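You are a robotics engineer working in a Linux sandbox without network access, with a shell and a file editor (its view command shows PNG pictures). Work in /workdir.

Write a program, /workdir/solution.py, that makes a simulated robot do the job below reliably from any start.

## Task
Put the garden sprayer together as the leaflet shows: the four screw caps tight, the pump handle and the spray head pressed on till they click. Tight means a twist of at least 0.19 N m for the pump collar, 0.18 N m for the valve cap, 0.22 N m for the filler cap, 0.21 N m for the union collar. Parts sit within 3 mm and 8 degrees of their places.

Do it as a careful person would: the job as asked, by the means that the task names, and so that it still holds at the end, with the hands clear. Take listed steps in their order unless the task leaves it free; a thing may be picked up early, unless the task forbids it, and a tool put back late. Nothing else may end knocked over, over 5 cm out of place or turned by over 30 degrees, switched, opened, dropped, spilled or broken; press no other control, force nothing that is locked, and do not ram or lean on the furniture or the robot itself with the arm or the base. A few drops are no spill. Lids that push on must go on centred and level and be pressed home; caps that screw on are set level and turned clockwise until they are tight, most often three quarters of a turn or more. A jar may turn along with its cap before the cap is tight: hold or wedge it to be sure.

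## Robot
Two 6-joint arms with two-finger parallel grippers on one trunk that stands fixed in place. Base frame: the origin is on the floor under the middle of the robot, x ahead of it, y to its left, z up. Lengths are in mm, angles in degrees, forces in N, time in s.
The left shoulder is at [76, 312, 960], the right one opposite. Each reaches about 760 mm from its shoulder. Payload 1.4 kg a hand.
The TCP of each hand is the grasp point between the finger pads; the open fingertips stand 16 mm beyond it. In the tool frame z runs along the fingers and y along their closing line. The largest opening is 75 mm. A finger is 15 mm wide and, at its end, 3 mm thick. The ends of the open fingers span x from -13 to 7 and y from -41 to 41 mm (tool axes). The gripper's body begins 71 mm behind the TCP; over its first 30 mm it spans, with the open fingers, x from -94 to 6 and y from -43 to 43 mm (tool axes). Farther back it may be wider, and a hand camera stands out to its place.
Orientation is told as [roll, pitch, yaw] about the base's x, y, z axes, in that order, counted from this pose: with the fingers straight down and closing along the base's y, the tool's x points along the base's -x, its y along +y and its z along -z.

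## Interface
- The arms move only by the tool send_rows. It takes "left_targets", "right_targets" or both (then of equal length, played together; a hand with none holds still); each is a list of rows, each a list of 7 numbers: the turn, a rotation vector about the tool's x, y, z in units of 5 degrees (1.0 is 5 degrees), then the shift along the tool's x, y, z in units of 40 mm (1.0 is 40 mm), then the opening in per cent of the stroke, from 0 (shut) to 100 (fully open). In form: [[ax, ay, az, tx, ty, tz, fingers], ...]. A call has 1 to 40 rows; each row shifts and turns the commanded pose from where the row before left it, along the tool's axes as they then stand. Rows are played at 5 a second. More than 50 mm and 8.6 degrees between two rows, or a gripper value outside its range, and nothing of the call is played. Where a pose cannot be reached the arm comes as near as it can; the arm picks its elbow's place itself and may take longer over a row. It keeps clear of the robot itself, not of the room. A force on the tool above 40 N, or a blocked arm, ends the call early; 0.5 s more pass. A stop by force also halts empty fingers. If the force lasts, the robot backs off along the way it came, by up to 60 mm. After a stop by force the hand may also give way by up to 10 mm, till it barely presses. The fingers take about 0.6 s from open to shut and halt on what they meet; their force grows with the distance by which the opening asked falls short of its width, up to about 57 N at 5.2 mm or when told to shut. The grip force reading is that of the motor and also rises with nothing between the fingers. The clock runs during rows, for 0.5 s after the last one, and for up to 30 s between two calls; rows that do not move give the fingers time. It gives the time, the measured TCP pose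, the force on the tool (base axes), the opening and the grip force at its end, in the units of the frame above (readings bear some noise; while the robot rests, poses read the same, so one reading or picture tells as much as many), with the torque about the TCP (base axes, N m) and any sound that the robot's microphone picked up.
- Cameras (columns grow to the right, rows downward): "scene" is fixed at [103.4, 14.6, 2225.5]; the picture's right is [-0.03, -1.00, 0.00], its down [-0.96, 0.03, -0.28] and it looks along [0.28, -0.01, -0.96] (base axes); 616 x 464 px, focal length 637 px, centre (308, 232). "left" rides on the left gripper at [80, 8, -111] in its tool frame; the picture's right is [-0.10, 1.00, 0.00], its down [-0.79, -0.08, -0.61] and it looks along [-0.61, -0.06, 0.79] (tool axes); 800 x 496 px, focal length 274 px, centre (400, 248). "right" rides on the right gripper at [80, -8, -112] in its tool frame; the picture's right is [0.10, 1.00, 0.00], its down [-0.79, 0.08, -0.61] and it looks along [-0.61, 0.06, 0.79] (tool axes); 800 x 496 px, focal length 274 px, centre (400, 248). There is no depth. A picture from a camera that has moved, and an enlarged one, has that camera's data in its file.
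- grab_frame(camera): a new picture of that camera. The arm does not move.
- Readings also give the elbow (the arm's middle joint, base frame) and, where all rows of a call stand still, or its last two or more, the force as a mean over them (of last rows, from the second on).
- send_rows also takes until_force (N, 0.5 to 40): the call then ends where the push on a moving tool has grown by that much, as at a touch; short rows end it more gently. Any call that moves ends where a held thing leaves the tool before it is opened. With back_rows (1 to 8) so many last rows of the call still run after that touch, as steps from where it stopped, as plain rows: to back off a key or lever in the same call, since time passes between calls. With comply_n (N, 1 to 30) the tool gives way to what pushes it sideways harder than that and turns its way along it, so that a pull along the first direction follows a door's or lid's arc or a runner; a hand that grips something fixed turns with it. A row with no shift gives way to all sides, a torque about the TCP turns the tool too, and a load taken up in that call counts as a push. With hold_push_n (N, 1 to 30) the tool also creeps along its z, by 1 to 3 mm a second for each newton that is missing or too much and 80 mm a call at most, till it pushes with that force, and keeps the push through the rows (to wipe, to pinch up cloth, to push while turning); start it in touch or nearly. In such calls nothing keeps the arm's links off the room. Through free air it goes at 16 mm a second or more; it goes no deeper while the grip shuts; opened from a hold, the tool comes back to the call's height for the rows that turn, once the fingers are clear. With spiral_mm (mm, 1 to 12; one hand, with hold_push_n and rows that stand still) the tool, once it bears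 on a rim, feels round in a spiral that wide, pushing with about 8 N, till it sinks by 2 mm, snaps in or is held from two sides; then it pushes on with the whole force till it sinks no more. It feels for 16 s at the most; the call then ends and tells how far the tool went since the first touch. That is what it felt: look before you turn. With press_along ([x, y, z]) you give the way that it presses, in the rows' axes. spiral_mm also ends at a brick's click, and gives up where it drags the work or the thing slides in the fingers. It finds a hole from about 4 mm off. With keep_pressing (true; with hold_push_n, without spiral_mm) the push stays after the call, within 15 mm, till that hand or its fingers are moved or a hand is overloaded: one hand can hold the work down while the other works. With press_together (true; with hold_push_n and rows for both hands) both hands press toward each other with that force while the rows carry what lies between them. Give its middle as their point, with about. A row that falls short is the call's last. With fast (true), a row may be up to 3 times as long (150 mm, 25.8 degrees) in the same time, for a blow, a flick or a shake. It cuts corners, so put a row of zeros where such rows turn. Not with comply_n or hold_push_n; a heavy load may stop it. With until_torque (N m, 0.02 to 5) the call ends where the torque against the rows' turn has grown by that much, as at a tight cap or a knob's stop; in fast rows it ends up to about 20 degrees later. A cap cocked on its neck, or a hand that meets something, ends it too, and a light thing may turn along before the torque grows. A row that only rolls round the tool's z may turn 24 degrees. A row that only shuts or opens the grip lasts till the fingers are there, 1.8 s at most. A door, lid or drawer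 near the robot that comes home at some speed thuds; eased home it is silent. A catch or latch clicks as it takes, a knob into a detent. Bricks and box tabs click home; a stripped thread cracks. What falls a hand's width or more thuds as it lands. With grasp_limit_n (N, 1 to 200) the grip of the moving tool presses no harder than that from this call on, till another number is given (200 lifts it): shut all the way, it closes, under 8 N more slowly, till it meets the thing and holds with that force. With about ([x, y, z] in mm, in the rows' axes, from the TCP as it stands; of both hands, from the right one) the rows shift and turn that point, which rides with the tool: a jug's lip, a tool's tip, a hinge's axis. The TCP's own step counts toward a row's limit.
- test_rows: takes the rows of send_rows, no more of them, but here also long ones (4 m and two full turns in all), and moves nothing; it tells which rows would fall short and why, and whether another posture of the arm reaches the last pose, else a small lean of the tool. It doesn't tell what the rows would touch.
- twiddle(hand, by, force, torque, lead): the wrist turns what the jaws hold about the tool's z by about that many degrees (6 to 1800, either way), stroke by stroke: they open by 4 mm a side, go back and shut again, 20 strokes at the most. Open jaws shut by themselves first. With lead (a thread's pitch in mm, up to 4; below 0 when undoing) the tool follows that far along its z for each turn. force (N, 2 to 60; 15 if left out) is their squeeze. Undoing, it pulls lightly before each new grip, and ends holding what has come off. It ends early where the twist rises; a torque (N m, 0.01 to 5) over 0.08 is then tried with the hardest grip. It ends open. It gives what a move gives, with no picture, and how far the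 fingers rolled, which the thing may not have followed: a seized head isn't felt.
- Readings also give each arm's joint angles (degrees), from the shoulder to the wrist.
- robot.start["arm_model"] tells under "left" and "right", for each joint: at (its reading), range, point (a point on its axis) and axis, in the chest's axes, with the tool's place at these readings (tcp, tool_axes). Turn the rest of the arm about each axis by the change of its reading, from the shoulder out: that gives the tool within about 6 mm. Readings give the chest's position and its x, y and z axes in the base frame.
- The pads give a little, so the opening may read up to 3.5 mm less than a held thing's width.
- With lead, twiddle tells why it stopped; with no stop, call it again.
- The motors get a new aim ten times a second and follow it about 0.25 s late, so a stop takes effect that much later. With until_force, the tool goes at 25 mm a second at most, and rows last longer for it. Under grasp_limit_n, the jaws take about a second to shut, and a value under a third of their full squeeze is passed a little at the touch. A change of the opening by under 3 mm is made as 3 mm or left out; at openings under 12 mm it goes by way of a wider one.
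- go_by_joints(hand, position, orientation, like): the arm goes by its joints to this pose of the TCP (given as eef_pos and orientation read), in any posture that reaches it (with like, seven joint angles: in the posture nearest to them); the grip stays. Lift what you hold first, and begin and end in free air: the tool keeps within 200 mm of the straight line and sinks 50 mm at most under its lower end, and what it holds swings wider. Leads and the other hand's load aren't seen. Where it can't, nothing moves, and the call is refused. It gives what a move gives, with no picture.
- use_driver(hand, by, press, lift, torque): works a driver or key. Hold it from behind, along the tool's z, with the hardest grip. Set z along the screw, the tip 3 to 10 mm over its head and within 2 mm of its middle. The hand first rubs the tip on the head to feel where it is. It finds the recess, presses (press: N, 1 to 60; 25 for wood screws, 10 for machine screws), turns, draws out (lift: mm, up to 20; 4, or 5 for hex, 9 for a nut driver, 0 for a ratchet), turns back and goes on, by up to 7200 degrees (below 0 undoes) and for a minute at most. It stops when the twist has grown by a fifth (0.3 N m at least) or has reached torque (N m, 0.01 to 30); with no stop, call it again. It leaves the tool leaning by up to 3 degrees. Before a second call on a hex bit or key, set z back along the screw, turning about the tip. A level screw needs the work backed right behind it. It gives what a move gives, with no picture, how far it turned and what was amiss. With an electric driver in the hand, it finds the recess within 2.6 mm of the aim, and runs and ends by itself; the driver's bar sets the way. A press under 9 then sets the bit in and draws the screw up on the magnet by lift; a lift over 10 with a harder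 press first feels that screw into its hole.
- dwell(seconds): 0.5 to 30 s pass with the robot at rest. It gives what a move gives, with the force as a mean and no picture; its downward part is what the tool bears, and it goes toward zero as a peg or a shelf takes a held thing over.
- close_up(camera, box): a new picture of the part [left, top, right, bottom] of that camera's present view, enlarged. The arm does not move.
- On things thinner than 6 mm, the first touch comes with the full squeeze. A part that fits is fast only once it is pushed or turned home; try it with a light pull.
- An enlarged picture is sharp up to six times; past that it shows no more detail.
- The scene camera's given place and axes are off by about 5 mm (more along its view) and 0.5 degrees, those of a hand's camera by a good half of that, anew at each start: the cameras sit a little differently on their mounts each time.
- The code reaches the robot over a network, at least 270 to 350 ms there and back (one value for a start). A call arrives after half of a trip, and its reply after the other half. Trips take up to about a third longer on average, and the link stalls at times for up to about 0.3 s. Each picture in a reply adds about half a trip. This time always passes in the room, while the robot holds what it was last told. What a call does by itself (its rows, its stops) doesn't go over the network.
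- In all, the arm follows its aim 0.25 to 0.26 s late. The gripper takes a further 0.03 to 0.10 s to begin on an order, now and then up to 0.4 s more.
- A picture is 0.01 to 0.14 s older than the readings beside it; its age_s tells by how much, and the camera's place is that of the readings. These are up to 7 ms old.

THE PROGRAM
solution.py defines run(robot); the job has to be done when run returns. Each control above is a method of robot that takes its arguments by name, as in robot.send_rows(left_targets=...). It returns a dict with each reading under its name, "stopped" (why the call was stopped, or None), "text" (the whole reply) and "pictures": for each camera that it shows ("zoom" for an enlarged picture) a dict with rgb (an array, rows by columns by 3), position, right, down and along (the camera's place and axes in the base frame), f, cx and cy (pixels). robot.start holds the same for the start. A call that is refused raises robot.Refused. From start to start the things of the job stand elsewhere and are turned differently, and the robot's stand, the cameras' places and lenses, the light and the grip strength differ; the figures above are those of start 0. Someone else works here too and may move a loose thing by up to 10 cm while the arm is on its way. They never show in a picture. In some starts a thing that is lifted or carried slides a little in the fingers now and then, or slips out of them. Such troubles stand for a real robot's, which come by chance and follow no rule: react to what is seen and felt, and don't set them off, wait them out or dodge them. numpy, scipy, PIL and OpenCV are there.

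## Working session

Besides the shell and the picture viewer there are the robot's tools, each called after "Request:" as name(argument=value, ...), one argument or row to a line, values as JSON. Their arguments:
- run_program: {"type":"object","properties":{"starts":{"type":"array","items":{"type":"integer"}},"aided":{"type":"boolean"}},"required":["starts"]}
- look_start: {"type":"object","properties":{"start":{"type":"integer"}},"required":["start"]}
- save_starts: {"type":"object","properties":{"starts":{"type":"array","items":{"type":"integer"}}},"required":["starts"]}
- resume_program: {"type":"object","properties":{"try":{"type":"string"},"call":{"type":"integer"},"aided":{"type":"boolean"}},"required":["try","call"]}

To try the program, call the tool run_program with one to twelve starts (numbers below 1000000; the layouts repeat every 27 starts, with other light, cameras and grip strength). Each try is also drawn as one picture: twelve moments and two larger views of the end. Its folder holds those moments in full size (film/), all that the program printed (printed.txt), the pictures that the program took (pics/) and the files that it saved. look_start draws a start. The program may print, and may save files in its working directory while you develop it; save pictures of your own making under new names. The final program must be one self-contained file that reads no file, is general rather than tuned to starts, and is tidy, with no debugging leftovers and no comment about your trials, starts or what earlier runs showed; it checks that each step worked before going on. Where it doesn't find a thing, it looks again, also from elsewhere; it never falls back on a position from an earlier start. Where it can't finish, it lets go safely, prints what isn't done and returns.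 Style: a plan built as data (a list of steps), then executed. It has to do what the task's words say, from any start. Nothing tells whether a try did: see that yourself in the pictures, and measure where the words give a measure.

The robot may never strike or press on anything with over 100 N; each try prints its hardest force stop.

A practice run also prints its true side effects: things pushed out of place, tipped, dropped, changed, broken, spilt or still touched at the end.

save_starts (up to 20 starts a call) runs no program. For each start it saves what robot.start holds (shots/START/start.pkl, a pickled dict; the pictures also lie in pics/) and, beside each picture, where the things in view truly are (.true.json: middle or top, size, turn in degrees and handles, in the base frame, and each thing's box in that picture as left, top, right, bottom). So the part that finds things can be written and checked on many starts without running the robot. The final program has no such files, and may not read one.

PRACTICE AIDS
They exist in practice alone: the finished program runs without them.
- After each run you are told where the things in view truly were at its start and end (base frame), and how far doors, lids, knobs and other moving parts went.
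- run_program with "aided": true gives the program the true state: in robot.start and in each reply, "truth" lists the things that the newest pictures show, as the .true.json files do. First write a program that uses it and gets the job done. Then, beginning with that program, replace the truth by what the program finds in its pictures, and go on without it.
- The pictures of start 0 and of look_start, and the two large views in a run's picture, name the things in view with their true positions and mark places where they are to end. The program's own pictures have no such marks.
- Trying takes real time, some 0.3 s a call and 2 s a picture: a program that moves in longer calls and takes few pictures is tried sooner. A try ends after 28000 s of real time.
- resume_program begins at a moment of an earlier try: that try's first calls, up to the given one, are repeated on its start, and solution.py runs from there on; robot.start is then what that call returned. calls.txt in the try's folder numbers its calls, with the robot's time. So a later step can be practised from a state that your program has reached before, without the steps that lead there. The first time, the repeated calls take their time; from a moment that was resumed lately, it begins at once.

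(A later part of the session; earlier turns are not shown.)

Request:
run_program(
  starts=[135,139,140,145,152,153,154,156,158,159],
)

```text
start 135: the program ran to its end; ended at 2515 s after 1230 calls; force stops 0; side effects: none; picture: runs/034_start135/film.png
truly, at the start (base frame, mm): neck seal middle [575.0, 109.0, 768.0], turned 79.0 degrees; pump barrel middle [739.0, 223.0, 808.0], turned 123.0 degrees; piston rod middle [660.0, 162.0, 832.0], turned -90.0 degrees; guide bush middle [502.0, 232.0, 770.0], turned 33.0 degrees; valve pin middle [418.0, 203.0, 786.0], turned 91.0 degrees; valve spring middle [450.0, 159.0, 772.0], turned 0.0 degrees; filler sieve middle [485.0, -95.0, 783.0], turned -20.0 degrees; dip tube middle [660.0, -223.0, 811.0], turned -90.0 degrees; brass riser middle [482.0, -204.0, 793.0], turned 161.0 degrees; pump collar middle [588.0, 219.0, 783.0], turned 137.0 degrees; pump handle middle [416.0, 310.0, 768.0], turned -24.0 degrees; valve cap middle [497.0, 161.0, 775.0], turned 3.0 degrees; filler cap middle [390.0, -270.0, 774.0], turned 97.0 degrees; union collar middle [396.0, -9.0, 778.0], turned 110.0 degrees; spray head middle [574.0, -357.0, 768.0], turned 132.0 degrees; green tube middle [481.0, -634.0, 754.0]
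truly, at the end (base frame, mm): piston rod middle [602.0, -33.0, 854.0], turned -109.0 degrees; guide bush middle [602.0, -33.0, 873.0], turned 14.0 degrees; valve pin middle [644.0, 43.0, 864.0], turned 83.0 degrees; brass riser middle [601.0, -108.0, 889.0], turned 167.0 degrees; pump collar middle [601.0, -33.0, 865.0], turned 115.0 degrees; pump handle middle [602.0, -33.0, 923.0], turned -157.0 degrees; valve cap middle [643.0, 43.0, 857.0], turned -22.0 degrees; filler cap middle [571.0, 43.0, 854.0], turned 143.0 degrees; union collar middle [601.0, -109.0, 860.0], turned 80.0 degrees; spray head middle [601.0, -134.0, 923.0], turned -91.0 degrees; green tube middle [481.0, -634.0, 754.0]; green plug middle [588.0, -604.0, 756.0], turned -90.0 degrees; green plug middle [588.0, -664.0, 756.0], turned -90.0 degrees
The sprayer is put together.

start 139: the program ran to its end; ended at 1944 s after 987 calls; force stops 0; side effects: none; picture: runs/034_start139/film.png
truly, at the start (base frame, mm): neck seal middle [434.0, 192.0, 766.0], turned 82.0 degrees; pump barrel middle [544.0, 30.0, 808.0], turned 101.0 degrees; piston rod middle [610.0, 62.0, 832.0], turned -90.0 degrees; guide bush middle [367.0, -79.0, 770.0], turned -63.0 degrees; valve pin middle [367.0, -29.0, 786.0], turned -15.0 degrees; valve spring middle [392.0, 13.0, 772.0], turned 10.0 degrees; filler sieve middle [374.0, -238.0, 783.0], turned -114.0 degrees; dip tube middle [610.0, -323.0, 811.0], turned -90.0 degrees; brass riser middle [555.0, -284.0, 793.0], turned -98.0 degrees; pump collar middle [525.0, 132.0, 783.0], turned -90.0 degrees; pump handle middle [359.0, 72.0, 777.0], turned -54.0 degrees; valve cap middle [350.0, 136.0, 775.0], turned 92.0 degrees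; filler cap middle [348.0, -296.0, 774.0], turned 91.0 degrees; union collar middle [436.0, -294.0, 778.0], turned 75.0 degrees; spray head middle [465.0, -451.0, 770.0], turned 111.0 degrees; sprayer tank middle [550.0, -133.0, 809.0], turned -90.0 degrees
truly, at the end (base frame, mm): neck seal middle [551.0, -133.0, 858.0], turned -12.0 degrees; pump barrel middle [552.0, -133.0, 826.0], turned 81.0 degrees; piston rod middle [552.0, -133.0, 854.0], turned -111.0 degrees; guide bush middle [551.0, -133.0, 873.0], turned -85.0 degrees; valve pin middle [592.0, -58.0, 864.0], turned -27.0 degrees; valve spring middle [593.0, -58.0, 856.0], turned -6.0 degrees; filler sieve middle [521.0, -57.0, 840.0], turned -103.0 degrees; dip tube middle [551.0, -210.0, 818.0], turned -80.0 degrees; brass riser middle [551.0, -210.0, 889.0], turned -90.0 degrees; pump collar middle [525.0, 132.0, 783.0], turned -90.0 degrees; pump handle middle [359.0, 72.0, 777.0], turned -54.0 degrees; valve cap middle [350.0, 136.0, 775.0], turned 92.0 degrees; filler cap middle [459.0, 57.0, 784.0], turned -59.0 degrees; union collar middle [436.0, -294.0, 778.0], turned 75.0 degrees; spray head middle [465.0, -453.0, 769.0], turned 110.0 degrees; sprayer tank middle [551.0, -133.0, 809.0], turned -90.0 degrees
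fit the filler cap: the filler cap isn't where it was
fit the filler cap: the filler cap isn't seen in the hand
fit the filler cap: the filler cap isn't seen in the hand
fit the filler cap: the filler cap isn't seen in the hand
fit the filler cap: the filler cap doesn't go in
fit the filler cap: the filler cap isn't seen in the hand
fit the filler cap: the filler cap isn't seen in the hand
fit the filler cap: the filler cap doesn't go in
Not done: fit the filler cap; screw the filler cap tight; fit the valve cap; screw the valve cap tight; fit the union collar; screw the union collar tight; fit the pump collar; screw the pump collar tight; fit the head; press the head on; fit the handle; press the handle on

start 140: the program ran to its end; ended at 2098 s after 914 calls; force stops 0; side effects: gs collar is still touched; picture: runs/034_start140/film.png
truly, at the start (base frame, mm): neck seal middle [350.0, 226.0, 768.0], turned -20.0 degrees; pump barrel middle [618.0, 334.0, 769.0], turned 170.0 degrees; piston rod middle [610.0, 162.0, 832.0], turned -90.0 degrees; guide bush middle [688.0, 229.0, 770.0], turned 161.0 degrees; valve pin middle [376.0, 6.0, 786.0], turned 15.0 degrees; valve spring middle [397.0, 185.0, 772.0], turned 108.0 degrees; filler sieve middle [353.0, -112.0, 783.0], turned -104.0 degrees; dip tube middle [610.0, -223.0, 811.0], turned -90.0 degrees; brass riser middle [591.0, -406.0, 758.0], turned -174.0 degrees; pump collar middle [502.0, 136.0, 783.0], turned 14.0 degrees; pump handle middle [442.0, 263.0, 777.0], turned -130.0 degrees; valve cap middle [449.0, 35.0, 775.0], turned 176.0 degrees; filler cap middle [556.0, -247.0, 774.0], turned 32.0 degrees; union collar middle [409.0, -124.0, 778.0], turned -150.0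 degrees; spray head middle [416.0, -290.0, 773.0], turned 141.0 degrees; green tube middle [431.0, -634.0, 754.0]
truly, at the end (base frame, mm): piston rod middle [346.0, -378.0, 934.0], turned -155.0 degrees; valve pin middle [426.0, -357.0, 910.0], turned -23.0 degrees; brass riser middle [307.0, -434.0, 985.0], turned -115.0 degrees; pump collar middle [349.0, -379.0, 944.0], turned -24.0 degrees; pump handle middle [440.0, 317.0, 768.0], turned -121.0 degrees; valve cap middle [423.0, -357.0, 903.0], turned 114.0 degrees; filler cap middle [379.0, -305.0, 925.0], turned 25.0 degrees; union collar middle [295.0, -431.0, 958.0], turned 139.0 degrees; spray head middle [469.0, -302.0, 773.0], turned 145.0 degrees; sprayer tank middle [326.0, -375.0, 893.0], turned -135.0 degrees; green tube middle [431.0, -634.0, 754.0]; green plug middle [538.0, -604.0, 756.0], turned -90.0 degrees; green plug middle [538.0, -664.0, 756.0], turned -90.0 degrees; red tea towel middle [671.0, 574.0, 782.0], its own corners [[624.0, 704.0, 751.0], [653.0, 545.0, 751.0], [719.0, 521.0, 757.0], [688.0, 640.0, 815.0]], 14% lying open; red tube middle [432.0, -760.0, 754.0]; red plug middle [538.0, -730.0, 756.0], turned -90.0 degrees
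screw the pump collar tight: the fingers don't hold the pump collar
fit the pump collar: the right arm doesn't get where it should
the right arm doesn't get where it should
the right arm doesn't get where it should
the right arm doesn't get where it should
Not done: fit the pump collar; screw the pump collar tight; fit the head; press the head on; fit the handle; press the handle on

start 145: the program ran to its end; ended at 1017 s after 480 calls; force stops 0; side effects: none; picture: runs/034_start145/film.png
truly, at the start (base frame, mm): neck seal middle [279.0, 81.0, 766.0], turned -97.0 degrees; pump barrel middle [622.0, 331.0, 808.0], turned -157.0 degrees; piston rod middle [560.0, 212.0, 832.0], turned -90.0 degrees; guide bush middle [403.0, 162.0, 770.0], turned -100.0 degrees; valve pin middle [485.0, 150.0, 786.0], turned -140.0 degrees; valve spring middle [278.0, 249.0, 760.0], turned 68.0 degrees; filler sieve middle [469.0, -203.0, 783.0], turned -118.0 degrees; dip tube middle [560.0, -173.0, 811.0], turned -90.0 degrees; brass riser middle [444.0, -284.0, 793.0], turned 73.0 degrees; pump collar middle [383.0, 350.0, 780.0], turned -167.0 degrees; pump handle middle [360.0, 270.0, 777.0], turned -7.0 degrees; valve cap middle [345.0, 192.0, 775.0], turned -90.0 degrees; filler cap middle [357.0, -267.0, 774.0], turned 89.0 degrees; union collar middle [453.0, -123.0, 778.0], turned 131.0 degrees; spray head middle [530.0, -311.0, 769.0], turned 167.0 degrees; green tube middle [381.0, -584.0, 754.0]
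truly, at the end (base frame, mm): neck seal middle [500.0, 17.0, 858.0], turned 133.0 degrees; pump barrel middle [622.0, 331.0, 808.0], turned -157.0 degrees; piston rod middle [560.0, 212.0, 832.0], turned -90.0 degrees; guide bush middle [403.0, 162.0, 770.0], turned -100.0 degrees; valve pin middle [591.0, 105.0, 768.0], turned 16.0 degrees; valve spring middle [465.0, 259.0, 768.0], turned -98.0 degrees; filler sieve middle [471.0, 94.0, 840.0], turned -95.0 degrees; dip tube middle [500.0, -58.0, 818.0], turned -70.0 degrees; brass riser middle [444.0, -284.0, 793.0], turned 73.0 degrees; pump collar middle [383.0, 351.0, 780.0], turned -167.0 degrees; pump handle middle [360.0, 270.0, 777.0], turned -7.0 degrees; valve cap middle [345.0, 192.0, 775.0], turned -90.0 degrees; filler cap middle [357.0, -267.0, 774.0], turned 89.0 degrees; union collar middle [453.0, -123.0, 778.0], turned 131.0 degrees; spray head middle [531.0, -311.0, 769.0], turned 167.0 degrees; green tube middle [381.0, -584.0, 754.0]
fit the spring: the spring isn't seen on its neck
fit the spring: the pin isn't in its place
fit the pin: the pin can't be grasped
fit the pin: the pin can't be grasped
fit the pin: the pin can't be grasped
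fit the pin: the pin can't be grasped
fit the pin: the pin can't be grasped
fit the pin: the pin can't be grasped
fit the pin: the pin can't be grasped
fit the pin: the pin can't be grasped
Not done: fit the pin; fit the spring; fit the barrel; fit the riser; fit the rod; fit the bush; fit the filler cap; screw the filler cap tight; fit the valve cap; screw the valve cap tight; fit the union collar; screw the union collar tight; fit the pump collar; screw the pump collar tight; fit the head; press the head on; fit the handle; press the handle on

start 152: the program ran to its end; ended at 2243 s after 1004 calls; force stops 0; side effects: none; picture: runs/034_start152/film.png
truly, at the start (base frame, mm): neck seal middle [446.0, 72.0, 768.0], turned -153.0 degrees; pump barrel middle [587.0, 290.0, 770.0], turned 2.0 degrees; piston rod middle [560.0, 112.0, 832.0], turned -90.0 degrees; guide bush middle [331.0, 211.0, 770.0], turned -141.0 degrees; valve pin middle [393.0, 5.0, 786.0], turned 111.0 degrees; valve spring middle [278.0, -95.0, 760.0], turned -40.0 degrees; filler sieve middle [322.0, -88.0, 783.0], turned 67.0 degrees; dip tube middle [560.0, -273.0, 811.0], turned -90.0 degrees; brass riser middle [608.0, -388.0, 793.0], turned 176.0 degrees; pump collar middle [417.0, 250.0, 780.0], turned 33.0 degrees; pump handle middle [311.0, 147.0, 777.0], turned 82.0 degrees; valve cap middle [291.0, -16.0, 775.0], turned -17.0 degrees; filler cap middle [434.0, -311.0, 774.0], turned 101.0 degrees; union collar middle [301.0, -186.0, 778.0], turned -77.0 degrees; spray head middle [326.0, -336.0, 773.0], turned -46.0 degrees; sprayer tank middle [500.0, -83.0, 809.0], turned -90.0 degrees
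truly, at the end (base frame, mm): piston rod middle [501.0, -82.0, 854.0], turned -111.0 degrees; guide bush middle [501.0, -82.0, 873.0], turned -152.0 degrees; valve pin middle [542.0, -7.0, 864.0], turned 94.0 degrees; brass riser middle [500.0, -159.0, 889.0], turned -155.0 degrees; pump collar middle [501.0, -83.0, 865.0], turned -21.0 degrees; pump handle middle [501.0, -82.0, 923.0], turned 42.0 degrees; valve cap middle [542.0, -7.0, 857.0], turned -64.0 degrees; filler cap middle [470.0, -7.0, 854.0], turned 133.0 degrees; union collar middle [501.0, -159.0, 860.0], turned -128.0 degrees; spray head middle [500.0, -185.0, 923.0], turned -90.0 degrees; red tea towel middle [621.0, 524.0, 782.0], its own corners [[574.0, 654.0, 751.0], [603.0, 495.0, 751.0], [669.0, 471.0, 757.0], [638.0, 590.0, 815.0]], 14% lying open; sprayer tank middle [501.0, -83.0, 809.0], turned -90.0 degrees; green plug middle [488.0, -654.0, 756.0], turned -90.0 degrees; green tube middle [382.0, -684.0, 754.0]; garden sprayer board middle [545.0, -83.0, 773.0], turned -90.0 degrees; green plug middle [488.0, -714.0, 756.0], turned -90.0 degrees
The sprayer is put together.

start 153: the program ran to its end; ended at 3260 s after 1776 calls; force stops 0; side effects: none; picture: runs/034_start153/film.png
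truly, at the start (base frame, mm): neck seal middle [392.0, 92.0, 768.0], turned -82.0 degrees; pump barrel middle [660.0, 282.0, 808.0], turned -90.0 degrees; piston rod middle [660.0, 212.0, 832.0], turned -90.0 degrees; guide bush middle [544.0, 163.0, 770.0], turned 146.0 degrees; valve pin middle [594.0, 153.0, 786.0], turned 107.0 degrees; valve spring middle [654.0, 344.0, 761.0], turned -65.0 degrees; filler sieve middle [395.0, -233.0, 783.0], turned 92.0 degrees; dip tube middle [660.0, -173.0, 811.0], turned -90.0 degrees; brass riser middle [494.0, -215.0, 793.0], turned -101.0 degrees; pump collar middle [527.0, 350.0, 780.0], turned 39.0 degrees; pump handle middle [393.0, 204.0, 777.0], turned 178.0 degrees; valve cap middle [439.0, 276.0, 775.0], turned -147.0 degrees; filler cap middle [415.0, -78.0, 774.0], turned -164.0 degrees; union collar middle [604.0, -160.0, 778.0], turned 54.0 degrees; spray head middle [559.0, -303.0, 768.0], turned -50.0 degrees; green tube middle [481.0, -584.0, 754.0]
truly, at the end (base frame, mm): piston rod middle [602.0, 19.0, 854.0], turned -110.0 degrees; guide bush middle [603.0, 19.0, 873.0], turned 116.0 degrees; valve pin middle [643.0, 94.0, 864.0], turned 107.0 degrees; brass riser middle [601.0, -57.0, 889.0], turned -95.0 degrees; pump collar middle [601.0, 18.0, 865.0], turned -9.0 degrees; pump handle middle [602.0, 19.0, 923.0], turned 150.0 degrees; valve cap middle [643.0, 94.0, 857.0], turned 177.0 degrees; filler cap middle [571.0, 94.0, 854.0], turned -155.0 degrees; union collar middle [601.0, -58.0, 860.0], turned 38.0 degrees; spray head middle [601.0, -83.0, 923.0], turned -89.0 degrees; green tube middle [481.0, -584.0, 754.0]; green plug middle [588.0, -554.0, 756.0], turned -90.0 degrees;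 green plug middle [588.0, -614.0, 756.0], turned -90.0 degrees; red tube middle [482.0, -710.0, 754.0]; red plug middle [588.0, -680.0, 756.0], turned -90.0 degrees
fit the spring: the spring isn't seen in the hand
fit the union collar: the union collar isn't where it was
The sprayer is put together.

start 154: the program ran to its end; ended at 2360 s after 1006 calls; force stops 0; side effects: none; picture: runs/034_start154/film.png
truly, at the start (base frame, mm): neck seal middle [465.0, 47.0, 768.0], turned -90.0 degrees; pump barrel middle [677.0, 169.0, 808.0], turned 144.0 degrees; piston rod middle [610.0, 62.0, 832.0], turned -90.0 degrees; guide bush middle [347.0, 141.0, 770.0], turned 121.0 degrees; valve pin middle [380.0, -92.0, 786.0], turned 177.0 degrees; valve spring middle [448.0, -30.0, 772.0], turned -153.0 degrees; filler sieve middle [451.0, -282.0, 783.0], turned -41.0 degrees; dip tube middle [610.0, -323.0, 811.0], turned -90.0 degrees; brass riser middle [534.0, -319.0, 793.0], turned 131.0 degrees; pump collar middle [525.0, 132.0, 783.0], turned -90.0 degrees; pump handle middle [426.0, 257.0, 765.0], turned -45.0 degrees; valve cap middle [553.0, 21.0, 775.0], turned -4.0 degrees; filler cap middle [413.0, -345.0, 774.0], turned 89.0 degrees; union collar middle [339.0, -366.0, 778.0], turned -25.0 degrees; spray head middle [514.0, -398.0, 773.0], turned -31.0 degrees; sprayer tank middle [550.0, -133.0, 809.0], turned -90.0 degrees
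truly, at the end (base frame, mm): piston rod middle [551.0, -132.0, 854.0], turned -119.0 degrees; guide bush middle [552.0, -132.0, 873.0], turned 84.0 degrees; valve pin middle [593.0, -56.0, 864.0], turned 166.0 degrees; brass riser middle [551.0, -209.0, 889.0], turned 136.0 degrees; pump collar middle [551.0, -133.0, 865.0], turned -120.0 degrees; pump handle middle [551.0, -132.0, 923.0], turned -12.0 degrees; valve cap middle [593.0, -57.0, 857.0], turned -35.0 degrees; filler cap middle [521.0, -57.0, 854.0], turned 112.0 degrees; union collar middle [551.0, -209.0, 860.0], turned -25.0 degrees; spray head middle [551.0, -234.0, 923.0], turned -89.0 degrees; sprayer tank middle [551.0, -133.0, 809.0], turned -90.0 degrees; red tea towel middle [671.0, 474.0, 782.0], its own corners [[624.0, 604.0, 751.0], [654.0, 445.0, 751.0], [719.0, 421.0, 757.0], [688.0, 540.0, 815.0]], 14% lying open; garden sprayer board middle [595.0, -133.0, 773.0], turned -90.0 degrees; green tube middle [431.0, -734.0, 754.0]; green plug middle [537.0, -704.0, 756.0], turned -90.0 degrees
fit the valve cap: the valve cap has slipped out of the fingers
The sprayer is put together.

start 156: the program ran to its end; ended at 2154 s after 938 calls; force stops 0; side effects: none; picture: runs/034_start156/film.png
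truly, at the start (base frame, mm): neck seal middle [346.0, 149.0, 768.0], turned -86.0 degrees; pump barrel middle [642.0, 236.0, 770.0], turned 178.0 degrees; piston rod middle [610.0, 62.0, 832.0], turned -90.0 degrees; guide bush middle [443.0, 182.0, 770.0], turned -44.0 degrees; valve pin middle [534.0, -5.0, 786.0], turned 11.0 degrees; valve spring middle [403.0, 51.0, 772.0], turned -24.0 degrees; filler sieve middle [384.0, -153.0, 783.0], turned 168.0 degrees; dip tube middle [610.0, -323.0, 811.0], turned -90.0 degrees; brass riser middle [440.0, -395.0, 793.0], turned 152.0 degrees; pump collar middle [506.0, 89.0, 783.0], turned -121.0 degrees; pump handle middle [353.0, -80.0, 777.0], turned -163.0 degrees; valve cap middle [346.0, 38.0, 775.0], turned 43.0 degrees; filler cap middle [375.0, -224.0, 774.0], turned 127.0 degrees; union collar middle [446.0, -121.0, 778.0], turned 114.0 degrees; spray head middle [536.0, -466.0, 767.0], turned 147.0 degrees; green tube middle [431.0, -734.0, 754.0]
truly, at the end (base frame, mm): piston rod middle [550.0, -134.0, 854.0], turned -112.0 degrees; guide bush middle [550.0, -134.0, 873.0], turned -76.0 degrees; valve pin middle [592.0, -57.0, 864.0], turned 24.0 degrees; brass riser middle [551.0, -209.0, 889.0], turned 178.0 degrees; pump collar middle [551.0, -133.0, 865.0], turned -139.0 degrees; pump handle middle [550.0, -134.0, 923.0], turned -179.0 degrees; valve cap middle [593.0, -57.0, 857.0], turned -13.0 degrees; filler cap middle [521.0, -57.0, 854.0], turned 130.0 degrees; union collar middle [551.0, -209.0, 860.0], turned 97.0 degrees; spray head middle [551.0, -235.0, 923.0], turned -91.0 degrees; sprayer tank middle [551.0, -133.0, 809.0], turned -90.0 degrees; red tea towel middle [671.0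, 474.0, 782.0], its own corners [[624.0, 604.0, 751.0], [654.0, 445.0, 751.0], [719.0, 421.0, 757.0], [688.0, 540.0, 815.0]], 14% lying open; garden sprayer board middle [595.0, -133.0, 773.0], turned -90.0 degrees; green tube middle [431.0, -734.0, 754.0]; green plug middle [537.0, -704.0, 756.0], turned -90.0 degrees
The sprayer is put together.

start 158: the program ran to its end; ended at 2305 s after 1023 calls; force stops 0; side effects: none; picture: runs/034_start158/film.png
truly, at the start (base frame, mm): neck seal middle [289.0, 202.0, 768.0], turned -76.0 degrees; pump barrel middle [608.0, 298.0, 808.0], turned 22.0 degrees; piston rod middle [560.0, 212.0, 832.0], turned -90.0 degrees; guide bush middle [531.0, 158.0, 770.0], turned 175.0 degrees; valve pin middle [390.0, 248.0, 786.0], turned 153.0 degrees; valve spring middle [278.0, 97.0, 760.0], turned -167.0 degrees; filler sieve middle [306.0, -103.0, 783.0], turned 4.0 degrees; dip tube middle [560.0, -173.0, 811.0], turned -90.0 degrees; brass riser middle [555.0, -360.0, 758.0], turned 153.0 degrees; pump collar middle [477.0, 321.0, 783.0], turned -19.0 degrees; pump handle middle [341.0, 280.0, 777.0], turned 99.0 degrees; valve cap middle [386.0, 58.0, 775.0], turned -115.0 degrees; filler cap middle [424.0, -297.0, 774.0], turned -19.0 degrees; union collar middle [401.0, -238.0, 778.0], turned -177.0 degrees; spray head middle [613.0, -324.0, 767.0], turned -23.0 degrees; sprayer tank middle [500.0, 17.0, 809.0], turned -90.0 degrees
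truly, at the end (base frame, mm): piston rod middle [500.0, 17.0, 854.0], turned -109.0 degrees; guide bush middle [500.0, 17.0, 873.0], turned -142.0 degrees; valve pin middle [543.0, 92.0, 864.0], turned 147.0 degrees; brass riser middle [500.0, -59.0, 889.0], turned 10.0 degrees; pump collar middle [500.0, 17.0, 865.0], turned -49.0 degrees; pump handle middle [500.0, 17.0, 923.0], turned 116.0 degrees; valve cap middle [543.0, 92.0, 857.0], turned -112.0 degrees; filler cap middle [471.0, 93.0, 854.0], turned 12.0 degrees; union collar middle [499.0, -59.0, 860.0], turned -177.0 degrees; spray head middle [499.0, -84.0, 923.0], turned -91.0 degrees; green tube middle [381.0, -584.0, 754.0]; green plug middle [487.0, -554.0, 756.0], turned -90.0 degrees; green plug middle [487.0, -614.0, 756.0], turned -90.0 degrees; red plug middle [487.0, -680.0, 756.0], turned -90.0 degrees; red tube middle [381.0, -710.0, 754.0]; red tea towel middle [621.0, 624.0, 782.0], its own corners [[574.0, 754.0, 751.0], [604.0, 595.0, 751.0], [669.0, 571.0, 757.0], [638.0, 690.0, 815.0]], 14% lying open
The sprayer is put together.

start 159: the program ran to its end; ended at 2340 s after 1021 calls; force stops 0; side effects: none; picture: runs/034_start159/film.png
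truly, at the start (base frame, mm): neck seal middle [512.0, 164.0, 768.0], turned -63.0 degrees; pump barrel middle [656.0, 295.0, 808.0], turned 113.0 degrees; piston rod middle [610.0, 212.0, 832.0], turned -90.0 degrees; guide bush middle [359.0, 73.0, 770.0], turned -149.0 degrees; valve pin middle [525.0, 380.0, 755.0], turned 30.0 degrees; valve spring middle [358.0, 130.0, 772.0], turned -19.0 degrees; filler sieve middle [547.0, -194.0, 783.0], turned 173.0 degrees; dip tube middle [610.0, -173.0, 811.0], turned -90.0 degrees; brass riser middle [459.0, -178.0, 793.0], turned 120.0 degrees; pump collar middle [493.0, 261.0, 783.0], turned 61.0 degrees; pump handle middle [382.0, 268.0, 777.0], turned -70.0 degrees; valve cap middle [347.0, 175.0, 775.0], turned 168.0 degrees; filler cap middle [402.0, -5.0, 774.0], turned -142.0 degrees; union collar middle [499.0, -128.0, 778.0], turned 86.0 degrees; spray head middle [550.0, -304.0, 767.0], turned 58.0 degrees; green tube middle [431.0, -584.0, 754.0]
truly, at the end (base frame, mm): piston rod middle [552.0, 17.0, 854.0], turned -108.0 degrees; valve pin middle [593.0, 94.0, 864.0], turned 153.0 degrees; brass riser middle [552.0, -59.0, 889.0], turned 128.0 degrees; pump collar middle [551.0, 17.0, 865.0], turned 36.0 degrees; pump handle middle [552.0, 17.0, 923.0], turned -78.0 degrees; valve cap middle [593.0, 93.0, 857.0], turned 159.0 degrees; filler cap middle [521.0, 93.0, 854.0], turned -138.0 degrees; union collar middle [551.0, -59.0, 860.0], turned 80.0 degrees; spray head middle [551.0, -84.0, 923.0], turned -90.0 degrees; green tube middle [431.0, -584.0, 754.0]; green plug middle [538.0, -554.0, 756.0], turned -90.0 degrees; green plug middle [538.0, -614.0, 756.0], turned -90.0 degrees; red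 tube middle [432.0, -710.0, 754.0]; red plug middle [538.0, -680.0, 756.0], turned -90.0 degrees; red tea towel middle [671.0, 624.0, 782.0], its own corners [[624.0, 754.0, 751.0], [653.0, 595.0, 751.0], [719.0, 571.0, 757.0], [688.0, 690.0, 815.0]], 14% lying open; sprayer tank middle [551.0, 17.0, 809.0], turned -90.0 degrees
fit the spring: the spring isn't seen in the hand
The sprayer is put together.
```

```bash
cd /workdir; ls; ls runs; df -h . | tail -1; wc -l src/*; cat solution.py; cat dev/lg.sh; cat dev/drv.py
```

```text
dev
mont.py
pics
runs
shots
solution.py
src
start0
001_start0
004_start0
005_start13
005_start28
005_start30
006_start57
007_start1
008_start1
009_start1
010_start54
010_start58
010_start59
010_start64
010_start71
010_start72
010_start73
010_start75
010_start76
010_start77
010_start78
010_start80
011_start1
012_start1
013_start1
014_start1
015_start1
016_start1
017_start1
018_start1
019_start1
020_start1
021_start1
022_start5
023_start54
023_start58
023_start59
023_start64
023_start71
023_start72
023_start73
023_start75
023_start76
023_start77
023_start78
023_start80
024_start2
025_start2
026_start2
027_start2
028_start2
029_start2
030_start2
031_start109
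031_start111
031_start114
031_start115
031_start116
031_start117
031_start119
031_start120
033_start120
034_start135
034_start139
034_start140
034_start145
034_start152
034_start153
034_start154
034_start156
034_start158
034_start159
/dev/vda        252G   11G   71G  13% /
      0 src/__pycache__
     92 src/a_geom.py
     90 src/b_chain.py
    209 src/c_solids.py
    273 src/d_fit.py
     88 src/e_calib.py
    228 src/f_shapes.py
    341 src/g_arm.py
    315 src/h_cell.py
     15 src/head.txt
     32 src/hooks.py
    364 src/i_find.py
    238 src/j_grasp.py
    196 src/k_skill.py
    291 src/l_steps.py
     84 src/m_plan.py
   2856 total
import sys; sys.path.insert(0,'/workdir/dev')
from drv import go
def run(robot): go(robot,draw=True)
#!/bin/bash
# lg.sh RUN [from-pattern] [width] [exclude]
f=$(ls -d /workdir/runs/$1*/log.txt | head -1)
grep -v "travel.*\(None\|False\)$\|calibrate\|fingers (\|approach\|orient\|gripped${4:+\\|$4}" $f | sed -E 's/([0-9]\.[0-9]{2})[0-9]+/\1/g; s/^\[ *[0-9]+ +[0-9]+ (c[0-9]+)\]/\1/; s/ +/ /g; s/\[ /[/g' | awk '/ pic [0-9]+ *$/{p=$3;next}{print $0 (p?" #" p:"");p=""}' | sed -n "/${2:-.}/,\$p" | cut -c1-${3:-160}
import sys,pickle; sys.path.insert(0,'/workdir/src')
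from m_plan import *
import m_plan,hooks
NAME={'sieve':'filler sieve','seal':'neck seal','pin':'valve pin','spring':'valve spring','barrel':'pump barrel','riser':'brass riser','rod':'piston rod','bush':'guide bush','handle':'pump handle','head':'spray head'}
def hook(h,step):
    k=PLAN.index(step);log('STEP',k,step)
    if hooks.S.get('save'): pickle.dump(h,open(f'state_c{hooks.S["calls"]}.pkl','wb'))
    if k>hooks.S.get('until',99): raise SystemExit
hooks.S['hook']=hook
def load(robot,run,calls):
    import glob
    h=pickle.load(open(glob.glob(f'/workdir/runs/{run}*/state_c{calls}.pkl')[0],'rb'));hooks.S['calls']=calls
    for a in h.cell.arms: a.robot=robot
    h.cell.knocks=0
    return h
def go(robot,draw=False,until=99,resume=None):
    robot=hooks.Counted(robot);hooks.S.update(draw=draw,save=True,until=until)
    try:
        if resume:
            h=load(robot,*resume);carry_out(h);[h.cell.park(a) for a in h.cell.arms];print([str(s) for s in left_to_do(h)])
        else: m_plan.run(robot)
    except SystemExit: pass
    import resource;log('END',resource.getrusage(0).ru_maxrss//1024,'MB')wc: src/__pycache__: Is a directory
```

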